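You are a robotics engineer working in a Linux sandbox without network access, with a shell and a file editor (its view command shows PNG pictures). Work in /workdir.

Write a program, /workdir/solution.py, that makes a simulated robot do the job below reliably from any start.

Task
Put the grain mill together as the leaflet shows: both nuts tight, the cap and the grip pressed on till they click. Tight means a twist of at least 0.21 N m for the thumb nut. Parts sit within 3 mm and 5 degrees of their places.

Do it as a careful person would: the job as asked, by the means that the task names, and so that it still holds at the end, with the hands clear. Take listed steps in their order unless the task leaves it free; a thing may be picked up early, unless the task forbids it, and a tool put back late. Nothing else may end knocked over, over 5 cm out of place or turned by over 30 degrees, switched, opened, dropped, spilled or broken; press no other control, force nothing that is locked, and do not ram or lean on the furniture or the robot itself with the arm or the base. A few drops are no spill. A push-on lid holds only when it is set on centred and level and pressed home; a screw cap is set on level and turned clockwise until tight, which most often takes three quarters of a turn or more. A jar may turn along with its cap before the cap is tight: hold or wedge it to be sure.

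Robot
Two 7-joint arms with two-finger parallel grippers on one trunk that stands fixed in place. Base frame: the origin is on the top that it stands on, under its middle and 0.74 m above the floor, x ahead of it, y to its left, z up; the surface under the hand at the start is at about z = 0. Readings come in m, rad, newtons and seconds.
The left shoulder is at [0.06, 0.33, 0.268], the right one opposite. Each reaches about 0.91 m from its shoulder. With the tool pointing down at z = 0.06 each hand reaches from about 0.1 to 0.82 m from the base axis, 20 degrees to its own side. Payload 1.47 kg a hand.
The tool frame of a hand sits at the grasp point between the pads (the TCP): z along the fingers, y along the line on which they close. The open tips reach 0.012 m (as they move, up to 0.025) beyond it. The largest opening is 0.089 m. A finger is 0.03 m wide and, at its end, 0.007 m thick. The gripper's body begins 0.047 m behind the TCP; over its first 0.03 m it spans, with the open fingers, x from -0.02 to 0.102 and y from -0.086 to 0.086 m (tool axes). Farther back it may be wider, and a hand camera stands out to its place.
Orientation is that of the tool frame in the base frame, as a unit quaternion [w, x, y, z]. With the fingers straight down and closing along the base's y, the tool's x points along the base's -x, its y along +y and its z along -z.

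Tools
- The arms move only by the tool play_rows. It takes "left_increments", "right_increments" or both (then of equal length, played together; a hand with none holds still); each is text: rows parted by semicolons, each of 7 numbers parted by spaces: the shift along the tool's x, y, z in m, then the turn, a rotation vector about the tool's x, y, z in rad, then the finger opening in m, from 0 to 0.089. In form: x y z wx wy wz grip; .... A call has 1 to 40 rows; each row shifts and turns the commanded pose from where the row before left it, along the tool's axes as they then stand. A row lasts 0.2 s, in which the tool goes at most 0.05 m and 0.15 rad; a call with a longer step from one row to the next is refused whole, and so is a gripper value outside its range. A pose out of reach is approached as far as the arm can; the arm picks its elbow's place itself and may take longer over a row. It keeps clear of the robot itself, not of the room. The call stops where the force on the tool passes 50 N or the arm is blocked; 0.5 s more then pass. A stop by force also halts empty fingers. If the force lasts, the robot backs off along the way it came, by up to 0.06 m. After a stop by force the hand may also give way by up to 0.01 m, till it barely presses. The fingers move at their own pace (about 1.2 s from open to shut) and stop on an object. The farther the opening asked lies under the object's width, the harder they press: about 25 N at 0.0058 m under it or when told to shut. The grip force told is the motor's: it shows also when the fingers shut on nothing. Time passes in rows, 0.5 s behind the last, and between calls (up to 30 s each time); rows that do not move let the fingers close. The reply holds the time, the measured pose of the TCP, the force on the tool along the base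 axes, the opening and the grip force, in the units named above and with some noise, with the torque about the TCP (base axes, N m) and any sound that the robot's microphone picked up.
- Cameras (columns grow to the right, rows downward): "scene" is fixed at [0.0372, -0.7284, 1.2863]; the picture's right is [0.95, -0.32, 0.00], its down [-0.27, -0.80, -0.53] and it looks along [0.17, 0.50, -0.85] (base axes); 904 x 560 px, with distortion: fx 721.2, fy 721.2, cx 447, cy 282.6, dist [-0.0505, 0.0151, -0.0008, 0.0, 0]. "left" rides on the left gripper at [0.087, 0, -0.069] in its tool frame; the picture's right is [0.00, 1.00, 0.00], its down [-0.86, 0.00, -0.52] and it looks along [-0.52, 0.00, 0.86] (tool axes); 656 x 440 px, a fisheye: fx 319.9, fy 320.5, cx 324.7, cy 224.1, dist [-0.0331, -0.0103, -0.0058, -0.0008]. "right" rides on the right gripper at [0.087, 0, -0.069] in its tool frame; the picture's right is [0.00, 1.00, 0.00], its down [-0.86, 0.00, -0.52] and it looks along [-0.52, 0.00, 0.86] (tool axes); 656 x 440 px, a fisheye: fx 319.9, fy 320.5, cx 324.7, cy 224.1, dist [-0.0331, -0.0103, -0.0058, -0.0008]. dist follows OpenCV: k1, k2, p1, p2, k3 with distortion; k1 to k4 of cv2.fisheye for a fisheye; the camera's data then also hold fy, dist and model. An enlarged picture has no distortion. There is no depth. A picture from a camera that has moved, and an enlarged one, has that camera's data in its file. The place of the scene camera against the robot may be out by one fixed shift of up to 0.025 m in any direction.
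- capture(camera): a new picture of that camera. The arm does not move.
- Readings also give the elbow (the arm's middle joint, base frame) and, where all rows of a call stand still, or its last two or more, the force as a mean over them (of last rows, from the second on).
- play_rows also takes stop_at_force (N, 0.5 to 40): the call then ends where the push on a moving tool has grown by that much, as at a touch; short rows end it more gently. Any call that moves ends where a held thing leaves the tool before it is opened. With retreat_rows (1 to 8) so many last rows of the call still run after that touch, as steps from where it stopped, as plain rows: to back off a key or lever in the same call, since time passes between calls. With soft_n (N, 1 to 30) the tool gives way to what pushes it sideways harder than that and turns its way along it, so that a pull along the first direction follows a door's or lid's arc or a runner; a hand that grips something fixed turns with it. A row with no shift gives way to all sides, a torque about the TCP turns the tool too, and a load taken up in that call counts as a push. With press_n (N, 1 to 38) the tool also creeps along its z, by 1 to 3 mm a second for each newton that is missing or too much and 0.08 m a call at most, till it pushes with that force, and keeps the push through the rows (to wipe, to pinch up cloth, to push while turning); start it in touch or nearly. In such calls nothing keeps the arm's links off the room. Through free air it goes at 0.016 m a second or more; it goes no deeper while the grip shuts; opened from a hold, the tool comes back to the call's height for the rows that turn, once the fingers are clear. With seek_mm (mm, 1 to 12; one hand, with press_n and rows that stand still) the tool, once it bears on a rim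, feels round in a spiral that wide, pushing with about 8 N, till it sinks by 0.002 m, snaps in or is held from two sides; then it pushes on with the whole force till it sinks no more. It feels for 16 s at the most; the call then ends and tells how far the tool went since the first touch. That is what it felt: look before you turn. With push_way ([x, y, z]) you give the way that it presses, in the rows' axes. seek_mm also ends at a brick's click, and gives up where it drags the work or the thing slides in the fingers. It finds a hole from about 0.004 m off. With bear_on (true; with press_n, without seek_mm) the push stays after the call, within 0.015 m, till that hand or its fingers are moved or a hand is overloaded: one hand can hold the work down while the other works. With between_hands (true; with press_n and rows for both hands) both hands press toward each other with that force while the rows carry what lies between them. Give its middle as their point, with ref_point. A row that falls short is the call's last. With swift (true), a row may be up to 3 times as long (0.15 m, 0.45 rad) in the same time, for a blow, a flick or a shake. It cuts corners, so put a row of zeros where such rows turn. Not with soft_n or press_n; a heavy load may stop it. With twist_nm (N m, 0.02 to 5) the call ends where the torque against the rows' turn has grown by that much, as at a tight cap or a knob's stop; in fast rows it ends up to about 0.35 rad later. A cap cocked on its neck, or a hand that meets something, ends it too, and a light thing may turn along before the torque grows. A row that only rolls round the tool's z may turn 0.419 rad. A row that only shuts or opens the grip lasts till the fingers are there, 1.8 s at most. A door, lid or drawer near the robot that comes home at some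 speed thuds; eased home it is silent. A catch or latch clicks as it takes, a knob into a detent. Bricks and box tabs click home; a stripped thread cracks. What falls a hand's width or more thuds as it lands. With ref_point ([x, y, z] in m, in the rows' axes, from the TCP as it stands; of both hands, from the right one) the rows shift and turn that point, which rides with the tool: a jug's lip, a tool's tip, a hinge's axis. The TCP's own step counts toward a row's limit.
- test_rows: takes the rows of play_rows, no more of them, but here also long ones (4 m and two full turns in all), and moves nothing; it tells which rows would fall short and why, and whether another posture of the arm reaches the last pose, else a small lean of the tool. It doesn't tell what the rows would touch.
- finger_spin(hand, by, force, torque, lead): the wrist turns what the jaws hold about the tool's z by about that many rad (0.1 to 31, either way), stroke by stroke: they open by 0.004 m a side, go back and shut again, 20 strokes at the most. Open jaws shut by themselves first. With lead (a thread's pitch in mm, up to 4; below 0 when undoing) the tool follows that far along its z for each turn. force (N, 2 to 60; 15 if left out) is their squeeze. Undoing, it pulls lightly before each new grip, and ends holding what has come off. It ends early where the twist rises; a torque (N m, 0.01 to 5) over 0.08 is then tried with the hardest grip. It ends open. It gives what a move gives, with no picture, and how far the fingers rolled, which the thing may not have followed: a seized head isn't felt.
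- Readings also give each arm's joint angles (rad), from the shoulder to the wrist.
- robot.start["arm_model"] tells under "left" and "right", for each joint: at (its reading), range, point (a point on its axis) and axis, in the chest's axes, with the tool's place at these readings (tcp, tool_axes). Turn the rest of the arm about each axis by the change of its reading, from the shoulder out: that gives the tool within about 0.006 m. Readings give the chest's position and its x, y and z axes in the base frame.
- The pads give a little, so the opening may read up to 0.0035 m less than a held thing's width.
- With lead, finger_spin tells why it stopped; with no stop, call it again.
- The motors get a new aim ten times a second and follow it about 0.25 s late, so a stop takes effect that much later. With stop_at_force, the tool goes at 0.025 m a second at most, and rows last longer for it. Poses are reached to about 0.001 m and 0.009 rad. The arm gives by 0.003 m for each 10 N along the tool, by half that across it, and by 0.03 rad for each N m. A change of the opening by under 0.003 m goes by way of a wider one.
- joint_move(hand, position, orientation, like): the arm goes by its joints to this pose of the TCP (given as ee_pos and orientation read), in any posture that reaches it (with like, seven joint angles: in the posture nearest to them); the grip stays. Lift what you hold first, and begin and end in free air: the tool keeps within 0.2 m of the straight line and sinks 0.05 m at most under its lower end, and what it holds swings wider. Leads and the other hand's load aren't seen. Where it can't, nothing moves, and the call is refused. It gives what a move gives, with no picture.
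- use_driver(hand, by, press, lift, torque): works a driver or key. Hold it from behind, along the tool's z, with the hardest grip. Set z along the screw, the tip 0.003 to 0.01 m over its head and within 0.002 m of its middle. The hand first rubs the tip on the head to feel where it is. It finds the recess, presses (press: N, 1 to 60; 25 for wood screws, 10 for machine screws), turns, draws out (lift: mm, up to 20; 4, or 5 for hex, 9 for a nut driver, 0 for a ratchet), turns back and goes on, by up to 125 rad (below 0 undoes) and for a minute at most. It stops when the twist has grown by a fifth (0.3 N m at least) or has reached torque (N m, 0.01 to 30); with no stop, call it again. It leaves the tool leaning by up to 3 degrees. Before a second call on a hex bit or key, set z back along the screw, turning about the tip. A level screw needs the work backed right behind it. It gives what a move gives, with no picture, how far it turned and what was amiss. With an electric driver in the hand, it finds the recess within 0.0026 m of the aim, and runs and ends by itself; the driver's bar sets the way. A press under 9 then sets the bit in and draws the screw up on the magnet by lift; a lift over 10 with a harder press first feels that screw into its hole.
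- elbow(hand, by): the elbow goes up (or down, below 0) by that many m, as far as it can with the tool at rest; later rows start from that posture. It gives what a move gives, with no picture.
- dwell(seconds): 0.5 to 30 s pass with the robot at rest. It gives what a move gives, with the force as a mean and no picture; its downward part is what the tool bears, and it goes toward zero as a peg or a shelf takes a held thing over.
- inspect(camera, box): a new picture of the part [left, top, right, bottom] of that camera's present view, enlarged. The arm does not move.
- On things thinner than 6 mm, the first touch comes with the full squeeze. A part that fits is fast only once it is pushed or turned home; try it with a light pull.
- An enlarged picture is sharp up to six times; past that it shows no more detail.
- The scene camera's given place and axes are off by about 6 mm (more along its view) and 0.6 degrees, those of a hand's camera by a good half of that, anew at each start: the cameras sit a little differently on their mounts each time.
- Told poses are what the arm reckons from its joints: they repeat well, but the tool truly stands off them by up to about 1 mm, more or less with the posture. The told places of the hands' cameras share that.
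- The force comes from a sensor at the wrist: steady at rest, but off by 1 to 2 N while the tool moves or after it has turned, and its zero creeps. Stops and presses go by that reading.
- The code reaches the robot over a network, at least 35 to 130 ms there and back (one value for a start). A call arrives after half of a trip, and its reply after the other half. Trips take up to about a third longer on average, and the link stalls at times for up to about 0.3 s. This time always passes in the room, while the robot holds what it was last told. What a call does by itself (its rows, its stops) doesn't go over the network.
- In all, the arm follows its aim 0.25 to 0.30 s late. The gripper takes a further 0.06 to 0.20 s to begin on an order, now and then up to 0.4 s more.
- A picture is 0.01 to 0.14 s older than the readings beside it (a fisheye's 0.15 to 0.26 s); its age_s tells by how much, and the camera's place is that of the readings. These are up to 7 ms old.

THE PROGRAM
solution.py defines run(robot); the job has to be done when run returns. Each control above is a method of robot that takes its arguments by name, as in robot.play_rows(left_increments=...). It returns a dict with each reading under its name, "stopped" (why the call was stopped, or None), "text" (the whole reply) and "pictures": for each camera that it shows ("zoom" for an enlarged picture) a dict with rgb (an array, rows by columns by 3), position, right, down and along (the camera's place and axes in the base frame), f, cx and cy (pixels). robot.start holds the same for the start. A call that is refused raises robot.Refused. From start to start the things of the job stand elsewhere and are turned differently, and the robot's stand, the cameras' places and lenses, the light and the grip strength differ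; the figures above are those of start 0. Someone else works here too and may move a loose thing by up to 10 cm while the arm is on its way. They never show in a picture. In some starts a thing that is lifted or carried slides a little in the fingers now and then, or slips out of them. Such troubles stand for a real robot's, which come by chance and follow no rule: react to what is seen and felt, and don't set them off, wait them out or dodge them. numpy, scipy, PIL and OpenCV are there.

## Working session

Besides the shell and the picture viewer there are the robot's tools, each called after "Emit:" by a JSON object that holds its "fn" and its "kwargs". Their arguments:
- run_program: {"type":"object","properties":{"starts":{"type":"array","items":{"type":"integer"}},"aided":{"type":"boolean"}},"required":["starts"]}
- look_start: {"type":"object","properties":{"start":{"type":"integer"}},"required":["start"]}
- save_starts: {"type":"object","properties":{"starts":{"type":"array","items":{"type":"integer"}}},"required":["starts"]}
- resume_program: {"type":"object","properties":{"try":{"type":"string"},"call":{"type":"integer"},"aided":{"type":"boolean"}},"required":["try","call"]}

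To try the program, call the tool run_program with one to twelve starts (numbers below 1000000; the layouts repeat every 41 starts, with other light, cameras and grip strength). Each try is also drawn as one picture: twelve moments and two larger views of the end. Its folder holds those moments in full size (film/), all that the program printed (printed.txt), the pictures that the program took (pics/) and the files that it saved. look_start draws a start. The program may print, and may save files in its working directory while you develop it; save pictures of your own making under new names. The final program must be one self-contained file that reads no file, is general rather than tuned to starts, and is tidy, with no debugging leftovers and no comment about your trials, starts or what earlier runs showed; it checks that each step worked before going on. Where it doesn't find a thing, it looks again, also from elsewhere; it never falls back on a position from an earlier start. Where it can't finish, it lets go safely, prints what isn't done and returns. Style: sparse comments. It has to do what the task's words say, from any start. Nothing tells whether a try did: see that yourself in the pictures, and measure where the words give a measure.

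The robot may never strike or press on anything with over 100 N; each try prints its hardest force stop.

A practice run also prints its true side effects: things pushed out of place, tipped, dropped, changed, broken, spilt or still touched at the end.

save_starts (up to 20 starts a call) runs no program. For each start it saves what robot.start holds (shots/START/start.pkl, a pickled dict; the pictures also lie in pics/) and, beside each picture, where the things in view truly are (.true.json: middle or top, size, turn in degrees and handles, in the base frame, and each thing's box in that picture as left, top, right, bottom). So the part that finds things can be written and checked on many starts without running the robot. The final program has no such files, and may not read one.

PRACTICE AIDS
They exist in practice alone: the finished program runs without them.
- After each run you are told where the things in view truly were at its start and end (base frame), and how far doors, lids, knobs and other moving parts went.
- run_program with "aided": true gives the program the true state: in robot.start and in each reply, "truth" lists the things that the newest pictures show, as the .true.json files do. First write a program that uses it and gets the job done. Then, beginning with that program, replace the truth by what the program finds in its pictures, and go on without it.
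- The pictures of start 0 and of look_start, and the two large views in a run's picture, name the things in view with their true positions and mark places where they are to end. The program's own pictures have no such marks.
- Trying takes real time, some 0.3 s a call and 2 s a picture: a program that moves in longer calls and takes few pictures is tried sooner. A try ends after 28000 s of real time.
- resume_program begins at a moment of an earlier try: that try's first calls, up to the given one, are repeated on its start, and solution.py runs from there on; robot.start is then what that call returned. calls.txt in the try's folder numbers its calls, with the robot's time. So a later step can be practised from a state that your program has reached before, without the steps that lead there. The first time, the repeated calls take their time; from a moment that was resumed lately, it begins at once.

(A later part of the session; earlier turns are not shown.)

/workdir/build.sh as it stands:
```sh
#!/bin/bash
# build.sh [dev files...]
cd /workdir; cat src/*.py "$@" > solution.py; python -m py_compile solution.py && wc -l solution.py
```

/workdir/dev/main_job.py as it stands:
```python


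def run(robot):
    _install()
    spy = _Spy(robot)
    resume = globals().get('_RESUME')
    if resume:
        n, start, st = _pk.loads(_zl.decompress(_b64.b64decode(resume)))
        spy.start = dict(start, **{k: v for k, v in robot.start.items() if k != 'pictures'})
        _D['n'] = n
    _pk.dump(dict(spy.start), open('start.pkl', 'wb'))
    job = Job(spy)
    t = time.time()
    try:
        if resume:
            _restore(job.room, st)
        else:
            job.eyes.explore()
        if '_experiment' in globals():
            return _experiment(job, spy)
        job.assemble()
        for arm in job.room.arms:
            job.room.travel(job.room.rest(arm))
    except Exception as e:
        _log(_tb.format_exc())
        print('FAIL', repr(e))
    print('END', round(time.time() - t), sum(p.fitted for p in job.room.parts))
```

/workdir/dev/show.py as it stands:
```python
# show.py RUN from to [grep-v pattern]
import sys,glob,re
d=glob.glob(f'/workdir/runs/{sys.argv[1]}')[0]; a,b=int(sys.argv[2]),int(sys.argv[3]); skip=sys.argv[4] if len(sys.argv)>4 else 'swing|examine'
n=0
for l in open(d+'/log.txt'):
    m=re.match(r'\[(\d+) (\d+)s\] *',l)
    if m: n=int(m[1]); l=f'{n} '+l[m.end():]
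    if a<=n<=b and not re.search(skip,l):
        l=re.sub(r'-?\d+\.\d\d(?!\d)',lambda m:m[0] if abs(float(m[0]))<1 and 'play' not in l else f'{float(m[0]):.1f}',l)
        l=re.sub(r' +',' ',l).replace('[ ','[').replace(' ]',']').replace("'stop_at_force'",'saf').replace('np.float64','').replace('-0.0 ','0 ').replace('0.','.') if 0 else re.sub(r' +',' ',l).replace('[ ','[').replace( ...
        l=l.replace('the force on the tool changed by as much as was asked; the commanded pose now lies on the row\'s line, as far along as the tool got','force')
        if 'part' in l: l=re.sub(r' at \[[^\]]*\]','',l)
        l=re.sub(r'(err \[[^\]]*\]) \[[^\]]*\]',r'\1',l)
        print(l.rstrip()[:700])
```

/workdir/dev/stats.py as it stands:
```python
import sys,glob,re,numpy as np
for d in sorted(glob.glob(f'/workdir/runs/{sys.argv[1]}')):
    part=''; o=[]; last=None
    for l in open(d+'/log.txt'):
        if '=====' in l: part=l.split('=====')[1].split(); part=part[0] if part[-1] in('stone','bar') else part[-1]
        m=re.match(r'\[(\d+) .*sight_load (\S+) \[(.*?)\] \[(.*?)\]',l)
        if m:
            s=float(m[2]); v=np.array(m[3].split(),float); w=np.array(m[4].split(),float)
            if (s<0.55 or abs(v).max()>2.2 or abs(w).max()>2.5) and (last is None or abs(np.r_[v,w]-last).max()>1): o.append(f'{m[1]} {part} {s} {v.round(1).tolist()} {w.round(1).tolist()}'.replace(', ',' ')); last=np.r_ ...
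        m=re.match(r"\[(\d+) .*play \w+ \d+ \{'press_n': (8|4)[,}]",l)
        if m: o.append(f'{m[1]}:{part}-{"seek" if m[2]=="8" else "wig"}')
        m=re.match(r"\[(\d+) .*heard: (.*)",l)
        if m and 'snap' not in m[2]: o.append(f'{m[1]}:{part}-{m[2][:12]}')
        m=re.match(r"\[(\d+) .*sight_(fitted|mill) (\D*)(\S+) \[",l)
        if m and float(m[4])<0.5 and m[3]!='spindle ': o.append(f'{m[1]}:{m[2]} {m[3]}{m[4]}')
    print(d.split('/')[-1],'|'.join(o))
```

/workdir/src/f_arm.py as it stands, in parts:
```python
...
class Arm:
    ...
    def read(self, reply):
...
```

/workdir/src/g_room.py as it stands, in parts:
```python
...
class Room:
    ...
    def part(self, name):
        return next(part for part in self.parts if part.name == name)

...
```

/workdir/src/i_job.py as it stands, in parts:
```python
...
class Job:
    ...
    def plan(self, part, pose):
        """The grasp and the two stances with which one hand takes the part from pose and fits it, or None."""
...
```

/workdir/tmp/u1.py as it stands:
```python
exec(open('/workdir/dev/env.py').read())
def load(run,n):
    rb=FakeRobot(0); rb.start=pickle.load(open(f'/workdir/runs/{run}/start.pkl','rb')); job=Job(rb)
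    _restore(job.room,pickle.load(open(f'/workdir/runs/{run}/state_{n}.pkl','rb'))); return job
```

```bash
cd /workdir; python dev/stats.py 'runs/022_*' 2>&1 | tail -40 | cut -c1-250; for s in 46 47 48 49 50 51; do echo == $s; python dev/show.py 022_start$s 0 900 | grep -E "twist_nm.: 0\.[23]" | grep -v '^[0-9]* \.' | cut -c1-200; done
```

```text
== 46
420 play right 8 {'twist_nm': 0.2} True at [358.2 6.9 205.5] err [0.1 0.1 -0.2] F [0.1 -0.9 2.4] w 27.3 T 0.0 26.7
465 play right 8 {'twist_nm': 0.2} True at [358.4 6.6 200.1] err [0.2 -0.2 -0.3] F [1.3 -2.7 2.1] w 27.3 T 0.0 26.9
475 play right 40 {'twist_nm': 0.27999999999999997} False at [358. 6.8 200.8] err [-0.1 0.0 1.1] F [0.5 -0.1 0.6] w 27.3 T -0.0 27.0
480 play right 40 {'twist_nm': 0.32999999999999996} False at [358.1 6.9 199.4] err [-0.1 0.1 -0.3] F [0.4 0. -0.1] w 27.3 T -0.0 27.0
519 play left 8 {'twist_nm': 0.2} True at [357.9 -136.9 205.9] err [-0.7 -0.8 -0.4] F [0.9 -2. 0.1] w 27.3 T 0.0 26.6
534 play left 8 {'twist_nm': 0.2} True at [358.3 -136.6 204.] err [-0.2 -0.5 -0.6] F [1.8 1.4 0.5] w 27.3 T 0.0 27.3
539 play left 8 {'twist_nm': 0.2} True at [357.9 -136.7 203.3] err [-0.6 -0.6 -0.7] F [0.9 -1.1 0.4] w 27.5 T 0.0 27.8
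569 play left 8 {'twist_nm': 0.2} False at [358.1 -136.9 199.4] err [-0.4 -0.8 -0.9] F [1.9 0.2 0.3] w 26.7 T -0.2 25.8
574 play left 40 {'twist_nm': 0.3} False at [357.9 -135.7 199.5] err [-0.6 0.4 -0.8] F [-0.6 -0.1 -0.1] w 27.3 T -0.1 26.7
579 play left 40 {'twist_nm': 0.3} False at [358.6 -136.8 200.3] err [0.1 -0.7 0.1] F [-0.3 -0.3 0.2] w 27.5 T -0.0 27.3
== 47
500 play right 8 {'twist_nm': 0.2} True at [257.9 7.1 206.5] err [-0.4 -0.1 -0.4] F [-0.8 -1. 0.] w 28.0 T 0.0 27.3
550 play right 8 {'twist_nm': 0.2} True at [257.9 7.3 200.] err [-0.4 0.1 -1.0] F [-0.3 -1.4 -0.1] w 27.6 T -0.0 28.1
560 play right 40 {'twist_nm': 0.2} False at [258.1 7. 200.6] err [-0.2 -0.2 0.3] F [0.3 -0.3 0.3] w 27.6 T -0.0 27.3
565 play right 40 {'twist_nm': 0.3} False at [258.1 7. 200.5] err [-0.2 -0.2 0.2] F [0. 0.1 0.] w 27.2 T -0.1 21.5
614 play right 8 {'twist_nm': 0.2} True at [258.1 -137.1 206.5] err [0.0 -0.2 -0.6] F [-0.4 -0.4 -0.1] w 26.8 T 0.0 22.4
624 play right 8 {'twist_nm': 0.2} True at [258. -137. 204.7] err [-0.1 -0.1 -0.9] F [-0.2 -1.1 0.2] w 27.6 T 0.0 21.6
634 play right 8 {'twist_nm': 0.2} True at [257.9 -136.8 204.6] err [-0.2 0.1 0.3] F [-1. -1.4 3.4] w 28.0 T 0.0 21.1
674 play right 40 {'twist_nm': 0.33999999999999997} False at [258.1 -136.8 200.8] err [0.0 0.1 0.4] F [0.2 0. 0.1] w 27.2 T -0.1 21.9
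679 play right 40 {'twist_nm': 0.31999999999999995} False at [258.1 -136.8 200.6] err [0.0 0.1 0.2] F [0.1 0.3 0.2] w 27.2 T -0.1 19.9
== 48
480 play left 8 {'twist_nm': 0.2} True at [307.7 157.4 204.] err [0. -0.1 0.2] F [-1.1 1. 3.8] w 27.4 T 0.0 27.5
495 play left 8 {'twist_nm': 0.2} True at [307.8 157.6 201.4] err [0.1 0.1 -0.8] F [-0.5 -0.2 0.6] w 27.4 T -0.0 27.0
510 play left 8 {'twist_nm': 0.2} True at [307.7 157.4 200.2] err [0.0 -0.1 -0.2] F [-0.9 1.2 3.3] w 27.4 T 0.0 27.6
520 play left 40 {'twist_nm': 0.32999999999999996} True at [307.5 157.8 199.5] err [-0.2 0.3 -0.3] F [0.4 -0.9 -2.6] w 27.4 T 0.2 26.1
525 play left 40 {'twist_nm': 0.2} False at [307.5 157.6 199.3] err [-0.2 0.1 -0.3] F [0.4 0.2 -0.2] w 27.7 T 0.0 26.7
535 play left 40 {'twist_nm': 0.3} False at [307.3 157.5 199.1] err [-0.4 -0.0 -0.5] F [-0.6 0.8 -0.4] w 27.4 T -0.1 26.2
540 play left 40 {'twist_nm': 0.27999999999999997} False at [307.6 157.5 199.2] err [-0.1 -0.0 -0.3] F [-0.5 0.8 0.4] w 27.4 T -0.0 25.6
567 play left 8 {'twist_nm': 0.2} True at [308.1 13.7 207.7] err [0.2 -0.1 -0.1] F [2.2 -0.3 0.8] w 27.4 T 0.0 26.4
582 play left 8 {'twist_nm': 0.2} True at [308.1 13.9 206.2] err [0.2 0.1 0.2] F [2. -0.7 2.5] w 27.4 T 0.0 27.0
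627 play left 8 {'twist_nm': 0.2} False at [307.8 13.8 199.6] err [-0.1 -0.0 -0.9] F [0. -0.5 0.6] w 27.4 T -0.2 27.1
632 play left 40 {'twist_nm': 0.33999999999999997} False at [308. 13.8 200.3] err [0.1 -0.0 -0.3] F [0.2 1.1 -0.4] w 27.4 T 0.0 27.3
637 play left 40 {'twist_nm': 0.3} False at [308.2 13.9 200.] err [0.3 0.1 -0.5] F [-0.1 0.5 -0.1] w 27.4 T 0.0 26.6
== 49
462 play right 8 {'twist_nm': 0.2} True at [357.8 107.8 205.1] err [-1.6 0.2 -0.8] F [-4.8 -2.6 1.] w 27.3 T 0.1 27.0
472 play right 8 {'twist_nm': 0.2} True at [357.5 107.8 203.9] err [-1.9 0.2 -0.8] F [-4.3 -2.9 1.] w 27.9 T 0.1 27.7
517 play right 40 {'twist_nm': 0.3} False at [358.4 107.8 199.9] err [-0.5 0.2 -0.4] F [-0.8 0.2 0.3] w 26.9 T -0.1 26.1
522 play right 40 {'twist_nm': 0.3} False at [358.5 107.5 199.3] err [-0.9 -0.1 -1.0] F [-0.5 0.2 -0.2] w 27.3 T -0.0 27.1
589 play left 8 {'twist_nm': 0.2} True at [358. -36.7 203.5] err [-0.3 -0.1 -1.2] F [-0.2 0.4 0.6] w 27.9 T -0.0 27.8
604 play left 8 {'twist_nm': 0.2} True at [358.1 -36.7 202.2] err [-0.2 -0.1 -0.8] F [0.1 0.1 -0.1] w 27.9 T 0.0 27.4
609 play left 8 {'twist_nm': 0.2} True at [358.3 -36.6 202.2] err [-0. 0.0 -0.2] F [0.2 0.3 -0.1] w 27.5 T -0.0 27.5
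619 play left 8 {'twist_nm': 0.2} True at [358. -37.1 201.] err [-0.3 -0.5 -0.2] F [-1. 0.8 2.9] w 27.9 T 0.0 26.9
634 play left 40 {'twist_nm': 0.3} False at [358.1 -36.5 200.3] err [-0.2 0.1 0.4] F [-0.1 -0.2 -0.2] w 27.3 T -0.1 27.0
639 play left 40 {'twist_nm': 0.2} False at [358.1 -36.5 200.3] err [-0.2 0.1 0.4] F [-0.1 -0.5 0.3] w 27.3 T -0.2 27.5
== 50
500 play right 8 {'twist_nm': 0.2} True at [307.8 56.8 200.9] err [0.3 -0.2 -0.8] F [-0.2 0. 0.2] w 26.9 T -0.1 27.1
525 play right 40 {'twist_nm': 0.2} False at [307.7 57. 200.3] err [0.2 -0.0 0.4] F [-0.5 0.4 0.3] w 27.3 T -0.2 27.2
602 play left 8 {'twist_nm': 0.2} True at [308.8 -86.4 203.5] err [0.4 0.8 0.1] F [-4.2 7. 4.9] w 27.7 T 0.0 27.6
607 play left 8 {'twist_nm': 0.2} True at [308.7 -86.8 202.] err [0.3 0.4 -0.9] F [-4.1 6.6 3.4] w 27.7 T 0.0 27.4
612 play left 8 {'twist_nm': 0.2} True at [308.6 -86.5 201.4] err [0.2 0.7 -0.9] F [-2.7 3.6 1.9] w 27.3 T 0.0 27.5
622 play left 8 {'twist_nm': 0.2} True at [308.6 -86.8 200.5] err [0.2 0.4 -0.7] F [-5.2 6. 3.1] w 28.1 T 0.0 27.5
637 play left 40 {'twist_nm': 0.3} False at [309. -87.2 199.2] err [0.4 0.0 -1.2] F [-0.2 0.2 0.7] w 27.3 T -0.1 27.1
642 play left 40 {'twist_nm': 0.2} False at [308.8 -86.9 201.1] err [0.4 0.3 0.6] F [-0.2 0.1 0.6] w 27.3 T -0.2 25.8
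== 51
451 play right 8 {'twist_nm': 0.2} True at [307.9 -43. 200.3] err [-0.4 0.2 -1.1] F [-3.1 1.8 -0.2] w 27.5 T 0.0 22.2
466 play right 40 {'twist_nm': 0.3} False at [308.3 -42.5 200.8] err [0.0 0.7 0.7] F [-0.2 -0.2 0.3] w 27.3 T -0.0 21.3
471 play right 40 {'twist_nm': 0.3} False at [307.8 -43.4 200.6] err [-0.5 -0.2 0.5] F [-0.3 0.3 -0.1] w 27.3 T -0.0 23.5
533 play right 8 {'twist_nm': 0.2} True at [308.1 -187.3 204.8] err [0.2 -0.5 -0.7] F [2.3 -2.7 -0.1] w 27.3 T 0.0 20.6
548 play right 8 {'twist_nm': 0.2} True at [308.1 -187.1 203.3] err [0.2 -0.2 -0.4] F [0.6 -1.4 0.2] w 27.3 T 0.0 20.4
583 play right 40 {'twist_nm': 0.3} False at [308.2 -186.9 199.6] err [0.3 -0.1 -0.5] F [-0.4 -0.2 0.1] w 27.3 T -0.1 21.3
588 play right 40 {'twist_nm': 0.3} True at [307.6 -187. 199.1] err [-0.3 -0.2 -0.8] F [1. 0.9 0.1] w 27.5 T -0.0 21.0
598 play right 40 {'twist_nm': 0.24999999999999994} False at [308.1 -186.6 199.5] err [0.2 0.2 -0.5] F [-0.3 -0.4 -0.1] w 27.3 T -0.1 20.5
603 play right 40 {'twist_nm': 0.24999999999999997} False at [308.4 -186.6 200.6] err [0.5 0.2 0.6] F [0.3 0.4 0.] w 27.3 T -0.0 20.4
```

```bash
cd /workdir; awk '$1=="[629" || $1=="[630" || $1=="[631" || $1=="[632" || $1=="[633" || $1=="[634" || $1=="[635" || $1=="[636" || $1=="[637" || $1=="[638" || $1=="[639"|| $1=="[640"' runs/022_start49/log.txt | cut -c1-300; sed -n 629,641p runs/022_start49/calls.txt | cut -c1-200; sed -n 1,77p dev/hooks.py
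```

```text
[629 1144s]   . play_rows {'twist_nm': 0.15} stopped in row 8 (left hand): the torque grew by the amount asked; the commanded pose is now the measured one
[629 1144s]   play left 8 {'twist_nm': 0.15} False at [358.1 -36.8 198.8] err [-0.2  -0.18 -1.13] [ 0.24 -0.02 29.64] F [0.  0.9 0. ] w 26.9 T -0.23 27.5
[630 1146s]   play left 1 {} True at [358.1 -36.8 198.8] err [0. 0. 0.] [ 0.   -0.    0.65] F [-0.1  0.3 -0.1] w 35.3
[631 1148s]   play left 4 {} True at [358.1 -36.7 199.4] err [0.  0.1 0.6] [-0.2   0.28  0.53] F [ 0.1  0.6 -0.2] w 35.3
[632 1148s]   play left 1 {} True at [358.1 -36.5 200.3] err [-0.2   0.12  0.19] [0.02 0.33 0.42] F [-0.2  0.5 -0.3] w 35.3
[633 1150s]   play left 1 {} True at [358.  -36.5 200.3] err [-0.3   0.12  0.19] [-0.13  0.12  0.53] F [-0.3  0.6  0.2] w 27.5
[634 1151s]   . play_rows {'twist_nm': 0.29} stopped in row 3 (left hand): the torque grew by the amount asked; the commanded pose is now the measured one
[634 1151s]   play left 40 {'twist_nm': 0.29} False at [358.1 -36.5 200.3] err [-0.2   0.12  0.4 ] [-0.04  0.15 59.96] F [-0.1 -0.2 -0.2] w 27.3 T -0.05 27.0
[635 1152s]   play left 1 {} True at [358.1 -36.5 200.3] err [0. 0. 0.] [ 0. -0. -0.] F [-0.1 -0.1 -0.3] w 35.7
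[636 1153s]   play left 1 {} True at [358.1 -36.5 200.3] err [0. 0. 0.] [-0.   -0.   -0.04] F [-0.1 -0.1 -0.4] w 35.7
[637 1154s]   play left 1 {} True at [358.1 -36.5 200.3] err [-0.2   0.12  0.19] [-0.13  0.12 -0.04] F [ 0.  -0.1 -0.3] w 35.7
[638 1156s]   play left 1 {} True at [358.1 -36.5 200.3] err [-0.2   0.12  0.19] [-0.13  0.12 -0.04] F [0.1 0.3 0. ] w 27.3
[639 1157s]   . play_rows {'twist_nm': 0.19} stopped in row 2 (left hand): the torque grew by the amount asked; the commanded pose is now the measured one
[639 1157s]   play left 40 {'twist_nm': 0.19} False at [358.1 -36.5 200.3] err [-0.2   0.12  0.4 ] [-0.04  0.15 59.72] F [-0.1 -0.5  0.3] w 27.3 T -0.16 27.5
[640 1158s]   play left 1 {} True at [358.1 -36.5 200.2] err [ 0.   0.  -0.1] [0.   0.   0.13] F [-0.1 -0.6  0.3] w 39.7
629 1144.4 s play_rows
630 1146.0 s play_rows
631 1147.5 s play_rows
632 1148.3 s play_rows
633 1150.0 s play_rows
634 1151.0 s play_rows
635 1152.2 s play_rows
636 1153.1 s play_rows
637 1153.9 s play_rows
638 1156.2 s play_rows
639 1157.2 s play_rows
640 1158.4 s play_rows
641 1160.0 s play_rows

# ================================================================ DEV HOOKS
import pickle as _pk, traceback as _tb, zlib as _zl, base64 as _b64
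np.set_printoptions(precision=2, suppress=True, linewidth=220)
_D = dict(n=0, clock=0, views=[], truth={}, room=None)


def _log(*a):
    with open('log.txt', 'a') as f:
        print(f"[{_D['n']} {_D['clock']:.0f}s]", *a, file=f)


def _p(T):
    return f"({T[0,3]:.2f} {T[1,3]:.2f} {T[2,3]:.2f} h{heading(T):.1f} l{lean(T):.1f})"


def _d(T):
    return f"{T[:3,3]} {rotvec(T)}"


def _tr(part, pose):
    c = apply(pose, part.shape.middle)
    ts = [t for t in _D['truth'] or () if t['name'] == part.name and 'centre' in t]
    if not ts:
        return ''
    t = min(ts, key=lambda t: norm(np.multiply(t['centre'], 1000) - c))
    return f"TRUE off {(c - np.multiply(t['centre'], 1000)).round()} tilt {t.get('tilt')}"


class _Spy:
    def __init__(s, robot):
        s._r, s.start, s.Refused = robot, robot.start, robot.Refused

    def __getattr__(s, name):
        f = getattr(s._r, name)

        def call(**k):
            try:
                r = f(**k)
            except s.Refused as e:
                _log('REFUSED', name, str(e)[:300])
                raise
            _D['n'] += 1
            _D['clock'] = r.get('clock', _D['clock'])
            if r.get('truth'):
                _D['truth'] = r['truth']
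            if name == 'test_rows':
                'short' in r['text'] and _log('  test', r['text'][:300])
                return r
            known = ('clock', 'left_', 'right_', 'chest', 'left joints allow', 'right joints allow', 'stops so far', 'hardest press')
            extra = [l for l in r['text'].split('\n') if not l.startswith(known)]
            if name not in ('inspect', 'capture') and (extra or r['stopped']):
                _log('  .', name, {a: b for a, b in k.items() if 'incr' not in a and a not in ('position', 'orientation', 'like', 'push_way')}, ' | '.join(extra)[:700], *((r[k['hand']+'_ee_pos'], r[k['hand']+'_grip_width'], r[k['hand']+'_ft_torque'], r[k['hand']+'_contact_force'], r['stopped'], ) if name == 'finger_spin' else ()))
            return r
        return call


def _after(owner, name, fn):
    old = getattr(owner, name) if not isinstance(owner, dict) else owner[name]

    def new(*a, **k):
        r = old(*a, **k)
        fn(r, *a, **k)
        return r
    if isinstance(owner, dict):
        owner[name] = new
    else:
        setattr(owner, name, new)


def _state(room):
    return dict(things=[(t.pose, t.fitted) for t in (room.mill, room.rack, *room.parts)], more=[(t.last, t.strayed) for t in room.parts], active=room.arms.index(room.active), corner=room.corner,
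                fixtures=[(s.low, s.high, p) for s, p in room.fixtures[3:]],
                arms=[dict(base=a.base, mount=a.mount, cast=a.cast, aim=a.aim, grip=a.grip, hold=a.hold, clamp=a.clamp, trail=list(a.trail), grasp=a.grasp and dict(a.grasp.__dict__), q=a.q, pose=a.pose, width=a.width,
                           load=room.parts.index(a.load) if a.load else None) for a in room.arms])
```

```bash
cd /workdir; ./build.sh dev/hooks.py dev/main_job.py; (N=2 python tmp/t8.py 3 1 > tmp/o1 2>&1 & N=2 python tmp/t8.py 6 12 > tmp/o2 2>&1; wait); cat tmp/o1 tmp/o2; cat > tmp/u8.py <<'E'
exec(open('/workdir/tmp/u1.py').read())
job=load('022_start44',81); room=job.room; part=room.parts[0]
r=job.plan(part,part.pose); print(r and (r[0].width,r[1].cost,r[2].cost))
E
python tmp/u8.py
```

```text
2247 solution.py
3 drawer[l w4 t0 2]|meal drawer dear 5 19|tab 12 4.5 15 [11]
1 clear crank grip[l w28 t0 1]|tab 4 80.5 21 [13]
6 clear crank[r w8 t0 8]|tab 4 80.5|bush[l w22 t20 8] 27 [12]
12 clear crank[l w16 t40 9]|tab 4 80.5 16 [9]
None
```

Emit:
{"fn": "run_program", "kwargs": {"starts": [44,52,53,54,55,56,57,58,59,60], "aided": true}}

```text
start 44: the program ran to its end; ended at 1575 s after 843 calls; force stops 0; side effects: none; picture: runs/023_start44/film.png
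truly, at the start (base frame, m): meal drawer middle [0.446, 0.221, 0.019], turned 86.0 degrees; bearing bush middle [0.303, 0.044, 0.012], turned 172.0 degrees; bed stone middle [0.227, 0.307, 0.009], turned -75.0 degrees; spindle middle [0.244, -0.135, 0.09], turned -92.0 degrees; runner stone middle [-0.003, 0.422, 0.01], turned -67.0 degrees; feed worm middle [-0.045, 0.227, 0.011], turned -178.0 degrees; stone case middle [0.199, 0.452, 0.027], turned -82.0 degrees; grain hopper middle [0.499, 0.41, 0.023], turned -8.0 degrees; bridge bar middle [0.301, -0.222, 0.026], turned -92.0 degrees; pillar middle [0.241, -0.219, 0.053], turned -92.0 degrees; pillar middle [0.238, -0.294, 0.053], turned -92.0 degrees; crank middle [0.359, -0.29, 0.015], turned 85.0 degrees; thumb nut middle [0.023, -0.125, 0.008], turned -121.0 degrees; thumb nut middle [0.098, -0.116, 0.008], turned -179.0 degrees; spindle cap middle [0.11, -0.193, 0.008], turned 59.0 degrees; crank grip middle [0.238, -0.049, 0.025], turned 121.0 degrees
truly, at the end (base frame, m): meal drawer middle [0.192, 0.084, 0.027], turned -90.0 degrees; bearing bush middle [0.208, 0.085, 0.062], turned 179.0 degrees; bed stone middle [0.208, 0.085, 0.071], turned 90.0 degrees; spindle middle [0.209, 0.085, 0.13], turned 179.0 degrees; runner stone middle [0.208, 0.086, 0.091], turned 179.0 degrees; feed worm middle [0.209, 0.086, 0.112], turned -1.0 degrees; stone case middle [0.208, 0.085, 0.089], turned -90.0 degrees; grain hopper middle [0.208, 0.085, 0.131], turned -122.0 degrees; bridge bar middle [0.208, 0.084, 0.166], turned -90.0 degrees; pillar middle [0.207, 0.157, 0.115], turned 151.0 degrees; pillar middle [0.208, 0.013, 0.115], turned -18.0 degrees; crank middle [0.208, 0.047, 0.193], turned -91.0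 degrees; thumb nut middle [0.208, 0.013, 0.179], turned -55.0 degrees; thumb nut middle [0.208, 0.157, 0.179], turned 28.0 degrees; spindle cap middle [0.209, 0.085, 0.208], turned -2.0 degrees; crank grip middle [0.207, 0.008, 0.221], turned -162.0 degrees
END 2552 16

start 52: the program ran to its end; ended at 1415 s after 787 calls; force stops 0; side effects: none; picture: runs/023_start52/film.png
truly, at the start (base frame, m): meal drawer middle [0.541, -0.01, 0.019], turned 11.0 degrees; bearing bush middle [0.131, -0.228, 0.012], turned 178.0 degrees; bed stone middle [0.289, 0.075, 0.009], turned 177.0 degrees; spindle middle [0.338, -0.356, 0.09], turned -88.0 degrees; runner stone middle [0.21, 0.243, 0.01], turned 130.0 degrees; feed worm middle [0.425, -0.172, 0.011], turned 17.0 degrees; stone case middle [0.118, 0.104, 0.027], turned -172.0 degrees; grain hopper middle [0.427, 0.361, 0.023], turned -71.0 degrees; bridge bar middle [0.4, -0.44, 0.026], turned -88.0 degrees; pillar middle [0.34, -0.441, 0.053], turned -88.0 degrees; pillar middle [0.342, -0.516, 0.053], turned -88.0 degrees; crank middle [0.289, -0.286, 0.015], turned -171.0 degrees; thumb nut middle [0.1, -0.515, 0.008], turned 165.0 degrees; thumb nut middle [0.46, -0.245, 0.008], turned -48.0 degrees; spindle cap middle [0.039, -0.413, 0.008], turned -7.0 degrees; crank grip middle [0.191, -0.153, 0.025], turned -130.0 degrees
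truly, at the end (base frame, m): meal drawer middle [0.292, -0.115, 0.027], turned -90.0 degrees; bearing bush middle [0.308, -0.114, 0.062], turned 137.0 degrees; bed stone middle [0.308, -0.115, 0.071], turned 90.0 degrees; spindle middle [0.308, -0.114, 0.13], turned -91.0 degrees; runner stone middle [0.308, -0.114, 0.091], turned 179.0 degrees; feed worm middle [0.309, -0.114, 0.112], turned 89.0 degrees; stone case middle [0.307, -0.116, 0.089], turned 90.0 degrees; grain hopper middle [0.307, -0.117, 0.131], turned 22.0 degrees; bridge bar middle [0.308, -0.115, 0.166], turned 90.0 degrees; pillar middle [0.309, -0.043, 0.115], turned 30.0 degrees; pillar middle [0.307, -0.187, 0.115], turned -149.0 degrees; crank middle [0.307, -0.152, 0.193], turned -91.0 degrees; thumb nut middle [0.308, -0.187, 0.179], turned 178.0 degrees; thumb nut middle [0.308, -0.043, 0.179], turned -35.0 degrees; spindle cap middle [0.308, -0.114, 0.208], turned 121.0 degrees; crank grip middle [0.307, -0.19, 0.221], turned 146.0 degrees
END 2436 16

start 53: the program ran to its end; ended at 1362 s after 794 calls; force stops 0; side effects: none; picture: runs/023_start53/film.png
truly, at the start (base frame, m): meal drawer middle [0.425, 0.082, 0.019], turned -145.0 degrees; bearing bush middle [0.208, 0.105, 0.012], turned -16.0 degrees; bed stone middle [0.145, 0.173, 0.009], turned -18.0 degrees; spindle middle [0.286, -0.252, 0.09], turned -85.0 degrees; runner stone middle [0.053, 0.219, 0.01], turned 164.0 degrees; feed worm middle [0.136, 0.052, 0.011], turned 129.0 degrees; stone case middle [0.282, 0.375, 0.027], turned 13.0 degrees; grain hopper middle [0.524, 0.262, 0.023], turned 107.0 degrees; bridge bar middle [0.353, -0.332, 0.026], turned -85.0 degrees; pillar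 middle [0.294, -0.337, 0.053], turned -85.0 degrees; pillar middle [0.301, -0.412, 0.053], turned -85.0 degrees; crank middle [0.074, -0.156, 0.015], turned -160.0 degrees; thumb nut middle [0.325, -0.525, 0.008], turned 136.0 degrees; thumb nut middle [0.378, -0.107, 0.008], turned -28.0 degrees; spindle cap middle [0.058, -0.471, 0.008], turned 3.0 degrees; crank grip middle [0.431, -0.238, 0.025], turned -102.0 degrees
truly, at the end (base frame, m): meal drawer middle [0.242, -0.065, 0.027], turned -90.0 degrees; bearing bush middle [0.258, -0.065, 0.062], turned -69.0 degrees; bed stone middle [0.258, -0.064, 0.071], turned 90.0 degrees; spindle middle [0.257, -0.065, 0.13], turned -2.0 degrees; runner stone middle [0.258, -0.065, 0.091], turned -1.0 degrees; feed worm middle [0.257, -0.064, 0.112], turned 89.0 degrees; stone case middle [0.258, -0.065, 0.089], turned -90.0 degrees; grain hopper middle [0.258, -0.065, 0.131], turned 29.0 degrees; bridge bar middle [0.258, -0.066, 0.166], turned 91.0 degrees; pillar middle [0.258, 0.007, 0.115], turned 0.0 degrees; pillar middle [0.258, -0.137, 0.115], turned 36.0 degrees; crank middle [0.256, -0.104, 0.193], turned -91.0 degrees; thumb nut middle [0.258, 0.007, 0.179], turned -159.0 degrees; thumb nut middle [0.258, -0.137, 0.179], turned -178.0 degrees; spindle cap middle [0.257, -0.066, 0.208], turned 107.0 degrees; crank grip middle [0.255, -0.142, 0.221], turned -104.0 degrees
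END 2374 16

start 54: the program ran to its end; ended at 1266 s after 737 calls; force stops 0; side effects: none; picture: runs/023_start54/film.png
truly, at the start (base frame, m): meal drawer middle [0.592, 0.116, 0.019], turned -99.0 degrees; bearing bush middle [0.432, -0.029, 0.012], turned -179.0 degrees; bed stone middle [0.131, -0.075, 0.009], turned -122.0 degrees; spindle middle [0.365, -0.247, 0.09], turned -91.0 degrees; runner stone middle [0.241, 0.334, 0.01], turned -141.0 degrees; feed worm middle [0.166, 0.153, 0.011], turned 18.0 degrees; stone case middle [0.296, 0.167, 0.027], turned -57.0 degrees; grain hopper middle [0.488, 0.25, 0.023], turned 104.0 degrees; bridge bar middle [0.424, -0.332, 0.026], turned -91.0 degrees; pillar middle [0.364, -0.332, 0.053], turned -91.0 degrees; pillar middle [0.364, -0.407, 0.053], turned -91.0 degrees; crank middle [0.176, -0.191, 0.015], turned -80.0 degrees; thumb nut middle [0.273, -0.52, 0.008], turned 175.0 degrees; thumb nut middle [0.465, -0.108, 0.008], turned -68.0 degrees; spindle cap middle [0.192, -0.295, 0.008], turned -141.0 degrees; crank grip middle [0.181, -0.36, 0.025], turned -104.0 degrees
truly, at the end (base frame, m): meal drawer middle [0.292, -0.065, 0.027], turned -90.0 degrees; bearing bush middle [0.308, -0.064, 0.062], turned 166.0 degrees; bed stone middle [0.308, -0.065, 0.071], turned -90.0 degrees; spindle middle [0.309, -0.065, 0.13], turned 2.0 degrees; runner stone middle [0.309, -0.064, 0.091], turned 91.0 degrees; feed worm middle [0.309, -0.065, 0.112], turned 92.0 degrees; stone case middle [0.307, -0.064, 0.089], turned 90.0 degrees; grain hopper middle [0.306, -0.065, 0.131], turned 49.0 degrees; bridge bar middle [0.309, -0.065, 0.166], turned -90.0 degrees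; pillar middle [0.309, 0.007, 0.115], turned 0.0 degrees; pillar middle [0.308, -0.137, 0.115], turned -165.0 degrees; crank middle [0.31, -0.103, 0.193], turned -88.0 degrees; thumb nut middle [0.308, 0.007, 0.179], turned -109.0 degrees; thumb nut middle [0.308, -0.137, 0.179], turned -79.0 degrees; spindle cap middle [0.309, -0.065, 0.208], turned -159.0 degrees; crank grip middle [0.31, -0.141, 0.221], turned -98.0 degrees
END 2015 16

start 55: the program ran to its end; ended at 1546 s after 830 calls; force stops 0; side effects: none; picture: runs/023_start55/film.png
truly, at the start (base frame, m): meal drawer middle [0.598, 0.127, 0.019], turned 44.0 degrees; bearing bush middle [0.322, 0.273, 0.012], turned 69.0 degrees; bed stone middle [0.183, 0.204, 0.009], turned -16.0 degrees; spindle middle [0.388, -0.251, 0.09], turned -95.0 degrees; runner stone middle [0.421, 0.137, 0.01], turned 74.0 degrees; feed worm middle [0.234, 0.069, 0.011], turned 92.0 degrees; stone case middle [0.31, 0.389, 0.027], turned -20.0 degrees; grain hopper middle [0.598, 0.313, 0.023], turned -91.0 degrees; bridge bar middle [0.441, -0.341, 0.026], turned -95.0 degrees; pillar middle [0.382, -0.336, 0.053], turned -95.0 degrees; pillar middle [0.376, -0.411, 0.053], turned -95.0 degrees; crank middle [0.234, -0.444, 0.015], turned -98.0 degrees; thumb nut middle [0.325, 0.113, 0.008], turned 33.0 degrees; thumb nut middle [0.194, -0.064, 0.008], turned 18.0 degrees; spindle cap middle [0.177, -0.207, 0.008], turned 12.0 degrees; crank grip middle [0.526, -0.259, 0.025], turned 28.0 degrees
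truly, at the end (base frame, m): meal drawer middle [0.342, -0.015, 0.027], turned -90.0 degrees; bearing bush middle [0.359, -0.014, 0.062], turned 75.0 degrees; bed stone middle [0.359, -0.015, 0.071], turned 90.0 degrees; spindle middle [0.359, -0.015, 0.13], turned -3.0 degrees; runner stone middle [0.359, -0.015, 0.091], turned 177.0 degrees; feed worm middle [0.358, -0.014, 0.112], turned 87.0 degrees; stone case middle [0.359, -0.014, 0.089], turned -90.0 degrees; grain hopper middle [0.358, -0.015, 0.131], turned -135.0 degrees; bridge bar middle [0.358, -0.015, 0.166], turned -90.0 degrees; pillar middle [0.358, 0.057, 0.115], turned 3.0 degrees; pillar middle [0.359, -0.087, 0.115], turned -165.0 degrees; crank middle [0.356, -0.053, 0.193], turned -93.0 degrees; thumb nut middle [0.358, -0.087, 0.179], turned -29.0 degrees; thumb nut middle [0.358, 0.057, 0.179], turned 68.0 degrees; spindle cap middle [0.358, -0.015, 0.208], turned -135.0 degrees; crank grip middle [0.354, -0.092, 0.221], turned 68.0 degrees
END 2514 16

start 56: the program ran to its end; ended at 1335 s after 782 calls; force stops 0; side effects: none; picture: runs/023_start56/film.png
truly, at the start (base frame, m): meal drawer middle [0.434, 0.233, 0.019], turned -17.0 degrees; bearing bush middle [0.44, 0.035, 0.012], turned -81.0 degrees; bed stone middle [0.263, 0.338, 0.009], turned -47.0 degrees; spindle middle [0.285, -0.103, 0.09], turned -67.0 degrees; runner stone middle [0.157, 0.536, 0.01], turned -22.0 degrees; feed worm middle [0.366, 0.415, 0.011], turned 107.0 degrees; stone case middle [0.344, 0.527, 0.027], turned -149.0 degrees; grain hopper middle [0.6, 0.358, 0.023], turned 138.0 degrees; bridge bar middle [0.374, -0.157, 0.026], turned -67.0 degrees; pillar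 middle [0.319, -0.181, 0.053], turned -67.0 degrees; pillar middle [0.348, -0.25, 0.053], turned -67.0 degrees; crank middle [0.102, 0.064, 0.015], turned -63.0 degrees; thumb nut middle [0.405, -0.392, 0.008], turned 24.0 degrees; thumb nut middle [0.423, 0.083, 0.008], turned -5.0 degrees; spindle cap middle [0.106, -0.063, 0.008], turned 144.0 degrees; crank grip middle [0.157, -0.254, 0.025], turned -109.0 degrees
truly, at the end (base frame, m): meal drawer middle [0.292, 0.085, 0.027], turned -90.0 degrees; bed stone middle [0.308, 0.085, 0.071], turned 90.0 degrees; spindle middle [0.308, 0.085, 0.13], turned 3.0 degrees; runner stone middle [0.309, 0.085, 0.091], turned -178.0 degrees; feed worm middle [0.309, 0.086, 0.112], turned -178.0 degrees; stone case middle [0.308, 0.085, 0.089], turned -90.0 degrees; grain hopper middle [0.308, 0.084, 0.131], turned 38.0 degrees; bridge bar middle [0.309, 0.085, 0.166], turned -90.0 degrees; pillar middle [0.309, 0.157, 0.115], turned -91.0 degrees; pillar middle [0.309, 0.013, 0.115], turned 13.0 degrees; crank middle [0.31, 0.047, 0.193], turned -88.0 degrees; thumb nut middle [0.308, 0.157, 0.179], turned 64.0 degrees; thumb nut middle [0.308, 0.013, 0.179], turned -37.0 degrees; spindle cap middle [0.308, 0.084, 0.208], turned 64.0 degrees; crank grip middle [0.311, 0.008, 0.221], turned -166.0 degrees
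END 2216 16

start 57: the program ran to its end; ended at 1222 s after 689 calls; force stops 0; side effects: none; picture: runs/023_start57/film.png
truly, at the start (base frame, m): meal drawer middle [0.375, 0.229, 0.019], turned 76.0 degrees; bearing bush middle [0.191, 0.104, 0.012], turned 21.0 degrees; bed stone middle [0.507, 0.052, 0.009], turned 42.0 degrees; spindle middle [0.462, -0.186, 0.09], turned -92.0 degrees; runner stone middle [0.374, 0.352, 0.01], turned -27.0 degrees; feed worm middle [0.486, 0.21, 0.011], turned -33.0 degrees; stone case middle [0.272, 0.473, 0.027], turned 85.0 degrees; grain hopper middle [0.575, 0.351, 0.023], turned 171.0 degrees; bridge bar middle [0.519, -0.274, 0.026], turned -92.0 degrees; pillar middle [0.459, -0.271, 0.053], turned -92.0 degrees; pillar middle [0.455, -0.346, 0.053], turned -92.0 degrees; crank middle [0.179, 0.003, 0.015], turned -12.0 degrees; thumb nut middle [0.182, -0.299, 0.008], turned 47.0 degrees; thumb nut middle [0.318, -0.361, 0.008], turned -68.0 degrees; spindle cap middle [0.286, -0.179, 0.008], turned -122.0 degrees; crank grip middle [0.286, -0.102, 0.025], turned -109.0 degrees
truly, at the end (base frame, m): meal drawer middle [0.342, 0.035, 0.027], turned -90.0 degrees; bearing bush middle [0.358, 0.036, 0.062], turned 72.0 degrees; bed stone middle [0.358, 0.035, 0.071], turned 90.0 degrees; spindle middle [0.357, 0.036, 0.13], turned 1.0 degrees; runner stone middle [0.357, 0.036, 0.091], turned 1.0 degrees; feed worm middle [0.358, 0.036, 0.112], turned -179.0 degrees; stone case middle [0.358, 0.035, 0.089], turned -90.0 degrees; grain hopper middle [0.359, 0.035, 0.131], turned 125.0 degrees; bridge bar middle [0.357, 0.036, 0.166], turned -90.0 degrees; pillar middle [0.358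, 0.106, 0.115], turned -14.0 degrees; pillar middle [0.359, -0.037, 0.115], turned 13.0 degrees; crank middle [0.358, -0.002, 0.193], turned -89.0 degrees; thumb nut middle [0.358, -0.037, 0.179], turned 40.0 degrees; thumb nut middle [0.358, 0.107, 0.179], turned -34.0 degrees; spindle cap middle [0.357, 0.036, 0.208], turned -128.0 degrees; crank grip middle [0.358, -0.04, 0.222], turned -75.0 degrees
END 2007 16

start 58: the program ran to its end; ended at 1501 s after 846 calls; force stops 0; side effects: none; picture: runs/023_start58/film.png
truly, at the start (base frame, m): meal drawer middle [0.534, 0.107, 0.019], turned 22.0 degrees; bearing bush middle [0.413, -0.079, 0.012], turned -177.0 degrees; bed stone middle [0.253, 0.197, 0.009], turned -164.0 degrees; spindle middle [0.381, -0.186, 0.09], turned -91.0 degrees; runner stone middle [0.164, -0.016, 0.01], turned 138.0 degrees; feed worm middle [0.242, -0.117, 0.011], turned -96.0 degrees; stone case middle [0.259, 0.459, 0.027], turned -57.0 degrees; grain hopper middle [0.507, 0.384, 0.023], turned 141.0 degrees; bridge bar middle [0.44, -0.272, 0.026], turned -91.0 degrees; pillar middle [0.38, -0.271, 0.053], turned -91.0 degrees; pillar middle [0.379, -0.346, 0.053], turned -91.0 degrees; crank middle [0.487, -0.048, 0.015], turned -157.0 degrees; thumb nut middle [0.533, -0.309, 0.008], turned -146.0 degrees; thumb nut middle [0.155, -0.183, 0.008], turned -41.0 degrees; spindle cap middle [0.16, -0.277, 0.008], turned -99.0 degrees; crank grip middle [0.329, -0.085, 0.025], turned 45.0 degrees
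truly, at the end (base frame, m): meal drawer middle [0.342, 0.034, 0.027], turned -90.0 degrees; spindle middle [0.358, 0.036, 0.13], turned 0.0 degrees; runner stone middle [0.358, 0.036, 0.091], turned -90.0 degrees; feed worm middle [0.358, 0.036, 0.112], turned -2.0 degrees; stone case middle [0.359, 0.034, 0.089], turned 90.0 degrees; grain hopper middle [0.359, 0.034, 0.131], turned 37.0 degrees; bridge bar middle [0.359, 0.036, 0.166], turned -90.0 degrees; pillar middle [0.359, 0.107, 0.115], turned -16.0 degrees; pillar middle [0.359, -0.037, 0.115], turned 1.0 degrees; crank middle [0.359, -0.002, 0.193], turned -90.0 degrees; thumb nut middle [0.358, 0.107, 0.179], turned -118.0 degrees; thumb nut middle [0.358, -0.037, 0.179], turned 152.0 degrees; spindle cap middle [0.358, 0.036, 0.208], turned 17.0 degrees; crank grip middle [0.359, -0.041, 0.221], turned 167.0 degrees
END 2486 16

start 59: the program ran to its end; ended at 1392 s after 781 calls; force stops 0; side effects: none; picture: runs/023_start59/film.png
truly, at the start (base frame, m): meal drawer middle [0.571, 0.252, 0.019], turned 176.0 degrees; bearing bush middle [0.468, 0.34, 0.012], turned 4.0 degrees; bed stone middle [0.17, 0.301, 0.009], turned 118.0 degrees; spindle middle [0.401, -0.073, 0.09], turned -103.0 degrees; runner stone middle [0.266, 0.4, 0.01], turned 180.0 degrees; feed worm middle [0.51, 0.117, 0.011], turned 20.0 degrees; stone case middle [0.316, 0.578, 0.027], turned -4.0 degrees; grain hopper middle [0.49, 0.498, 0.023], turned -79.0 degrees; bridge bar middle [0.439, -0.169, 0.026], turned -103.0 degrees; pillar middle [0.381, -0.155, 0.053], turned -103.0 degrees; pillar middle [0.363, -0.228, 0.053], turned -103.0 degrees; crank middle [0.102, -0.15,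 0.015], turned 57.0 degrees; thumb nut middle [0.233, -0.057, 0.008], turned 73.0 degrees; thumb nut middle [0.147, 0.199, 0.008], turned -123.0 degrees; spindle cap middle [0.198, 0.146, 0.008], turned -48.0 degrees; crank grip middle [0.53, -0.045, 0.025], turned -110.0 degrees
truly, at the end (base frame, m): meal drawer middle [0.342, 0.135, 0.027], turned -90.0 degrees; bearing bush middle [0.358, 0.135, 0.062], turned -8.0 degrees; bed stone middle [0.358, 0.135, 0.071], turned 90.0 degrees; spindle middle [0.358, 0.136, 0.13], turned -90.0 degrees; runner stone middle [0.359, 0.136, 0.091], turned 179.0 degrees; feed worm middle [0.359, 0.136, 0.112], turned 0.0 degrees; stone case middle [0.358, 0.135, 0.089], turned 90.0 degrees; grain hopper middle [0.358, 0.134, 0.131], turned -151.0 degrees; bridge bar middle [0.359, 0.135, 0.166], turned -90.0 degrees; pillar middle [0.358, 0.208, 0.115], turned -129.0 degrees; pillar middle [0.358, 0.064, 0.115], turned -44.0 degrees; crank middle [0.358, 0.097, 0.193], turned -90.0 degrees; thumb nut middle [0.358, 0.207, 0.179], turned 83.0 degrees; thumb nut middle [0.358, 0.063, 0.179], turned 0.0 degrees; spindle cap middle [0.358, 0.135, 0.208], turned 19.0 degrees; crank grip middle [0.358, 0.059, 0.221], turned -86.0 degrees
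END 2309 16

start 60: the program ran to its end; ended at 1536 s after 837 calls; force stops 0; side effects: none; picture: runs/023_start60/film.png
truly, at the start (base frame, m): meal drawer middle [0.443, -0.132, 0.019], turned 176.0 degrees; bearing bush middle [0.485, 0.0, 0.012], turned -166.0 degrees; bed stone middle [0.224, 0.113, 0.009], turned 78.0 degrees; spindle middle [0.31, -0.347, 0.09], turned -87.0 degrees; runner stone middle [0.034, 0.211, 0.01], turned -24.0 degrees; feed worm middle [0.269, -0.007, 0.011], turned 90.0 degrees; stone case middle [0.363, 0.238, 0.027], turned -102.0 degrees; grain hopper middle [0.51, 0.275, 0.023], turned 120.0 degrees; bridge bar middle [0.374, -0.429, 0.026], turned -87.0 degrees; pillar middle [0.314, -0.432, 0.053], turned -87.0 degrees; pillar middle [0.317, -0.507, 0.053], turned -87.0 degrees; crank middle [0.177, -0.029, 0.02], turned 148.0 degrees; thumb nut middle [0.419, -0.003, 0.008], turned -123.0 degrees; thumb nut middle [0.134, -0.207, 0.008], turned 97.0 degrees; spindle cap middle [0.393, -0.269, 0.008], turned -128.0 degrees; crank grip middle [0.471, -0.333, 0.025], turned -96.0 degrees
truly, at the end (base frame, m): meal drawer middle [0.292, -0.115, 0.027], turned -90.0 degrees; bearing bush middle [0.308, -0.115, 0.062], turned 179.0 degrees; bed stone middle [0.308, -0.115, 0.071], turned 90.0 degrees; spindle middle [0.308, -0.114, 0.13], turned -91.0 degrees; runner stone middle [0.309, -0.114, 0.091], turned -1.0 degrees; feed worm middle [0.309, -0.114, 0.112], turned -1.0 degrees; stone case middle [0.309, -0.115, 0.089], turned 90.0 degrees; grain hopper middle [0.309, -0.115, 0.131], turned -123.0 degrees; bridge bar middle [0.308, -0.114, 0.166], turned 90.0 degrees; pillar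 middle [0.308, -0.044, 0.115], turned 32.0 degrees; pillar middle [0.308, -0.186, 0.115], turned -150.0 degrees; crank middle [0.307, -0.152, 0.193], turned -91.0 degrees; thumb nut middle [0.308, -0.187, 0.179], turned -158.0 degrees; thumb nut middle [0.308, -0.043, 0.179], turned -87.0 degrees; spindle cap middle [0.308, -0.115, 0.208], turned -97.0 degrees; crank grip middle [0.306, -0.191, 0.221], turned -63.0 degrees
END 2577 16
```

```bash
cd /workdir; for d in runs/023_*; do echo == $d; grep -E 'TROUBLE|REFUSED|leant|LOSE|VERIFY|thud|FAIL' $d/log.txt | cut -c1-180 | head -20; done
```

```text
== runs/023_start44
[131 222s] TROUBLE meal drawer Trouble('it does not go into the slot') ['fit_drawer', 'slide_in']
[586 1076s] TROUBLE thumb nut Trouble('the left arm finds no way') ['go', 'travel', 'route']
== runs/023_start52
[82 109s] VERIFY spindle cap 0.37 (73.33 9.75 0.03 h1.1 l0.0) TRUE off [ 34. 423.  -1.] tilt 0
[282 489s] TROUBLE feed worm Lost('it is no longer where it was') ['fetch', 'pick', 'take', 'track']
[287 496s] LOSE feed worm
[303 522s] VERIFY feed worm 0.79 (393.54 -234.39 -0.23 h25.9 l0.0) TRUE off [ 1. -0. -1.] tilt 0
== runs/023_start53
[74 96s] VERIFY thumb nut 0.74 (378.16 -107.50 0.52 h-7.7 l0.0) TRUE off [ 0. -1. -0.] tilt 0
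[243 398s] TROUBLE runner stone Lost('the fingers met something on their way to it') ['fetch', 'pick', 'take']
[251 410s] LOSE runner stone
[270 448s] VERIFY runner stone 0.75 (241.42 144.07 -0.10 h31.9 l0.0) TRUE off [-1.  0. -1.] tilt 0
== runs/023_start54
== runs/023_start55
[55 80s] VERIFY spindle cap 0.76 (177.54 -207.25 -0.16 h-7.5 l0.0) TRUE off [ 1. -0. -1.] tilt 0
[83 120s] VERIFY bearing bush 0.88 (321.47 273.23 -0.23 h0.9 l0.0) TRUE off [-1.  0. -1.] tilt 0
[95 158s] LOSE thumb nut
[95 158s] TROUBLE meal drawer Lost('it slipped out of the fingers') ['fit_drawer', 'move_aside', 'set_down', 'go', 'travel', 'swing', 'swing', 'arrive']
[124 208s] VERIFY thumb nut 0.80 (477.88 -228.00 15.30 h70.7 l92.3) TRUE off [-0.  0.  1.] tilt 92
[213 427s]   . play_rows {} heard: thud | stopped in row 13 (left hand): the held thing left the tool; the commanded pose is now the measured one
[213 427s] LOSE bed stone
[213 427s] TROUBLE bed stone Lost('it slipped out of the fingers') ['fetch', 'pick', 'move', 'play', 'arrive']
[235 468s] VERIFY bed stone 0.93 (164.79 22.34 0.26 h127.2 l0.0) TRUE off [1. 0. 0.] tilt 0
[459 849s] TROUBLE thumb nut Trouble('the hand cannot get at it') ['fetch', 'make_room', 'move_aside', 'pick', 'take']
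[464 864s] TROUBLE thumb nut Trouble('the hand cannot get at it') ['fetch', 'make_room', 'move_aside', 'pick', 'take']
== runs/023_start56
[143 228s] TROUBLE bearing bush Lost('it is no longer where it was') ['fetch', 'pick', 'take', 'track']
[148 236s] LOSE bearing bush
[171 282s] VERIFY bearing bush 0.87 (400.77 -47.98 0.12 h-10.4 l0.0) TRUE off [-0.  0. -0.] tilt 0
[266 445s] LOSE runner stone
[266 445s] TROUBLE runner stone Lost('it slipped out of the fingers') ['fetch', 'pick', 'move', 'play', 'arrive']
[283 476s] VERIFY runner stone 0.82 (172.63 524.95 -0.14 h69.1 l0.0) TRUE off [ 1. -0. -1.] tilt 0
== runs/023_start57
== runs/023_start58
[96 154s]   . play_rows {} heard: thud | stopped in row 13 (left hand): the held thing left the tool; the commanded pose is now the measured one
[96 154s] LOSE runner stone
[96 154s] TROUBLE meal drawer Lost('it slipped out of the fingers') ['fit_drawer', 'move_aside', 'pick', 'move', 'play', 'arrive']
[122 198s] VERIFY runner stone 0.78 (165.27 -18.01 0.03 h51.4 l0.1) TRUE off [ 0.  0. -0.] tilt 0
[150 268s] LOSE meal drawer
[150 268s] TROUBLE meal drawer Lost('it slipped out of the fingers') ['fit_drawer', 'fetch', 'pick', 'move', 'play', 'arrive']
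[173 305s] VERIFY meal drawer 0.81 (526.45 115.80 0.74 h22.8 l0.1) TRUE off [ 1. -0. -0.] tilt 0
[358 617s] LOSE grain hopper
[358 617s] TROUBLE grain hopper Lost('it slipped out of the fingers') ['fetch', 'pick', 'move', 'play', 'arrive']
[374 638s] VERIFY grain hopper 0.97 (511.29 380.49 -0.28 h-99.6 l0.1) TRUE off [ 1.  1. -0.] tilt 0
[696 1210s] LOSE crank
[696 1210s] TROUBLE crank Lost('it slipped out of the fingers') ['fetch', 'pick', 'move', 'play', 'arrive']
[727 1276s] VERIFY crank 0.74 (512.89 -36.53 3.97 h-158.0 l14.1) TRUE off [ 1. -0.  1.] tilt 14
== runs/023_start59
[530 948s] TROUBLE thumb nut Trouble('the hand cannot get at it') ['fetch', 'pick', 'take']
[538 962s] TROUBLE thumb nut Trouble('the hand cannot get at it') ['fetch', 'pick', 'take']
[668 1200s]   . joint_move {'hand': 'right'} heard: thud | stopped (right hand): the held thing left the tool; the commanded pose is now the measured one
[668 1200s] LOSE crank
[668 1200s] TROUBLE crank Lost('it slipped out of the fingers') ['go', 'travel', 'swing', 'swing', 'arrive']
[693 1260s] VERIFY crank 0.74 (91.22 -153.77 3.49 h46.3 l14.1) TRUE off [1. 0. 0.] tilt 14
== runs/023_start60
[68 94s] VERIFY thumb nut 0.75 (419.21 -3.47 0.52 h-0.6 l0.0) TRUE off [ 0. -0. -0.] tilt 0
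[77 104s] VERIFY crank 0.54 (211.88 -54.95 2.52 h146.2 l14.0) TRUE off [ 0. -3. -6.] tilt 21
[149 253s] TROUBLE bearing bush Lost('it is no longer where it was') ['fetch', 'pick', 'take', 'track']
[154 260s] LOSE bearing bush
[258 498s] VERIFY bearing bush 0.90 (462.90 -68.56 0.33 h-5.1 l0.0) TRUE off [-0.  0. -0.] tilt 0
```

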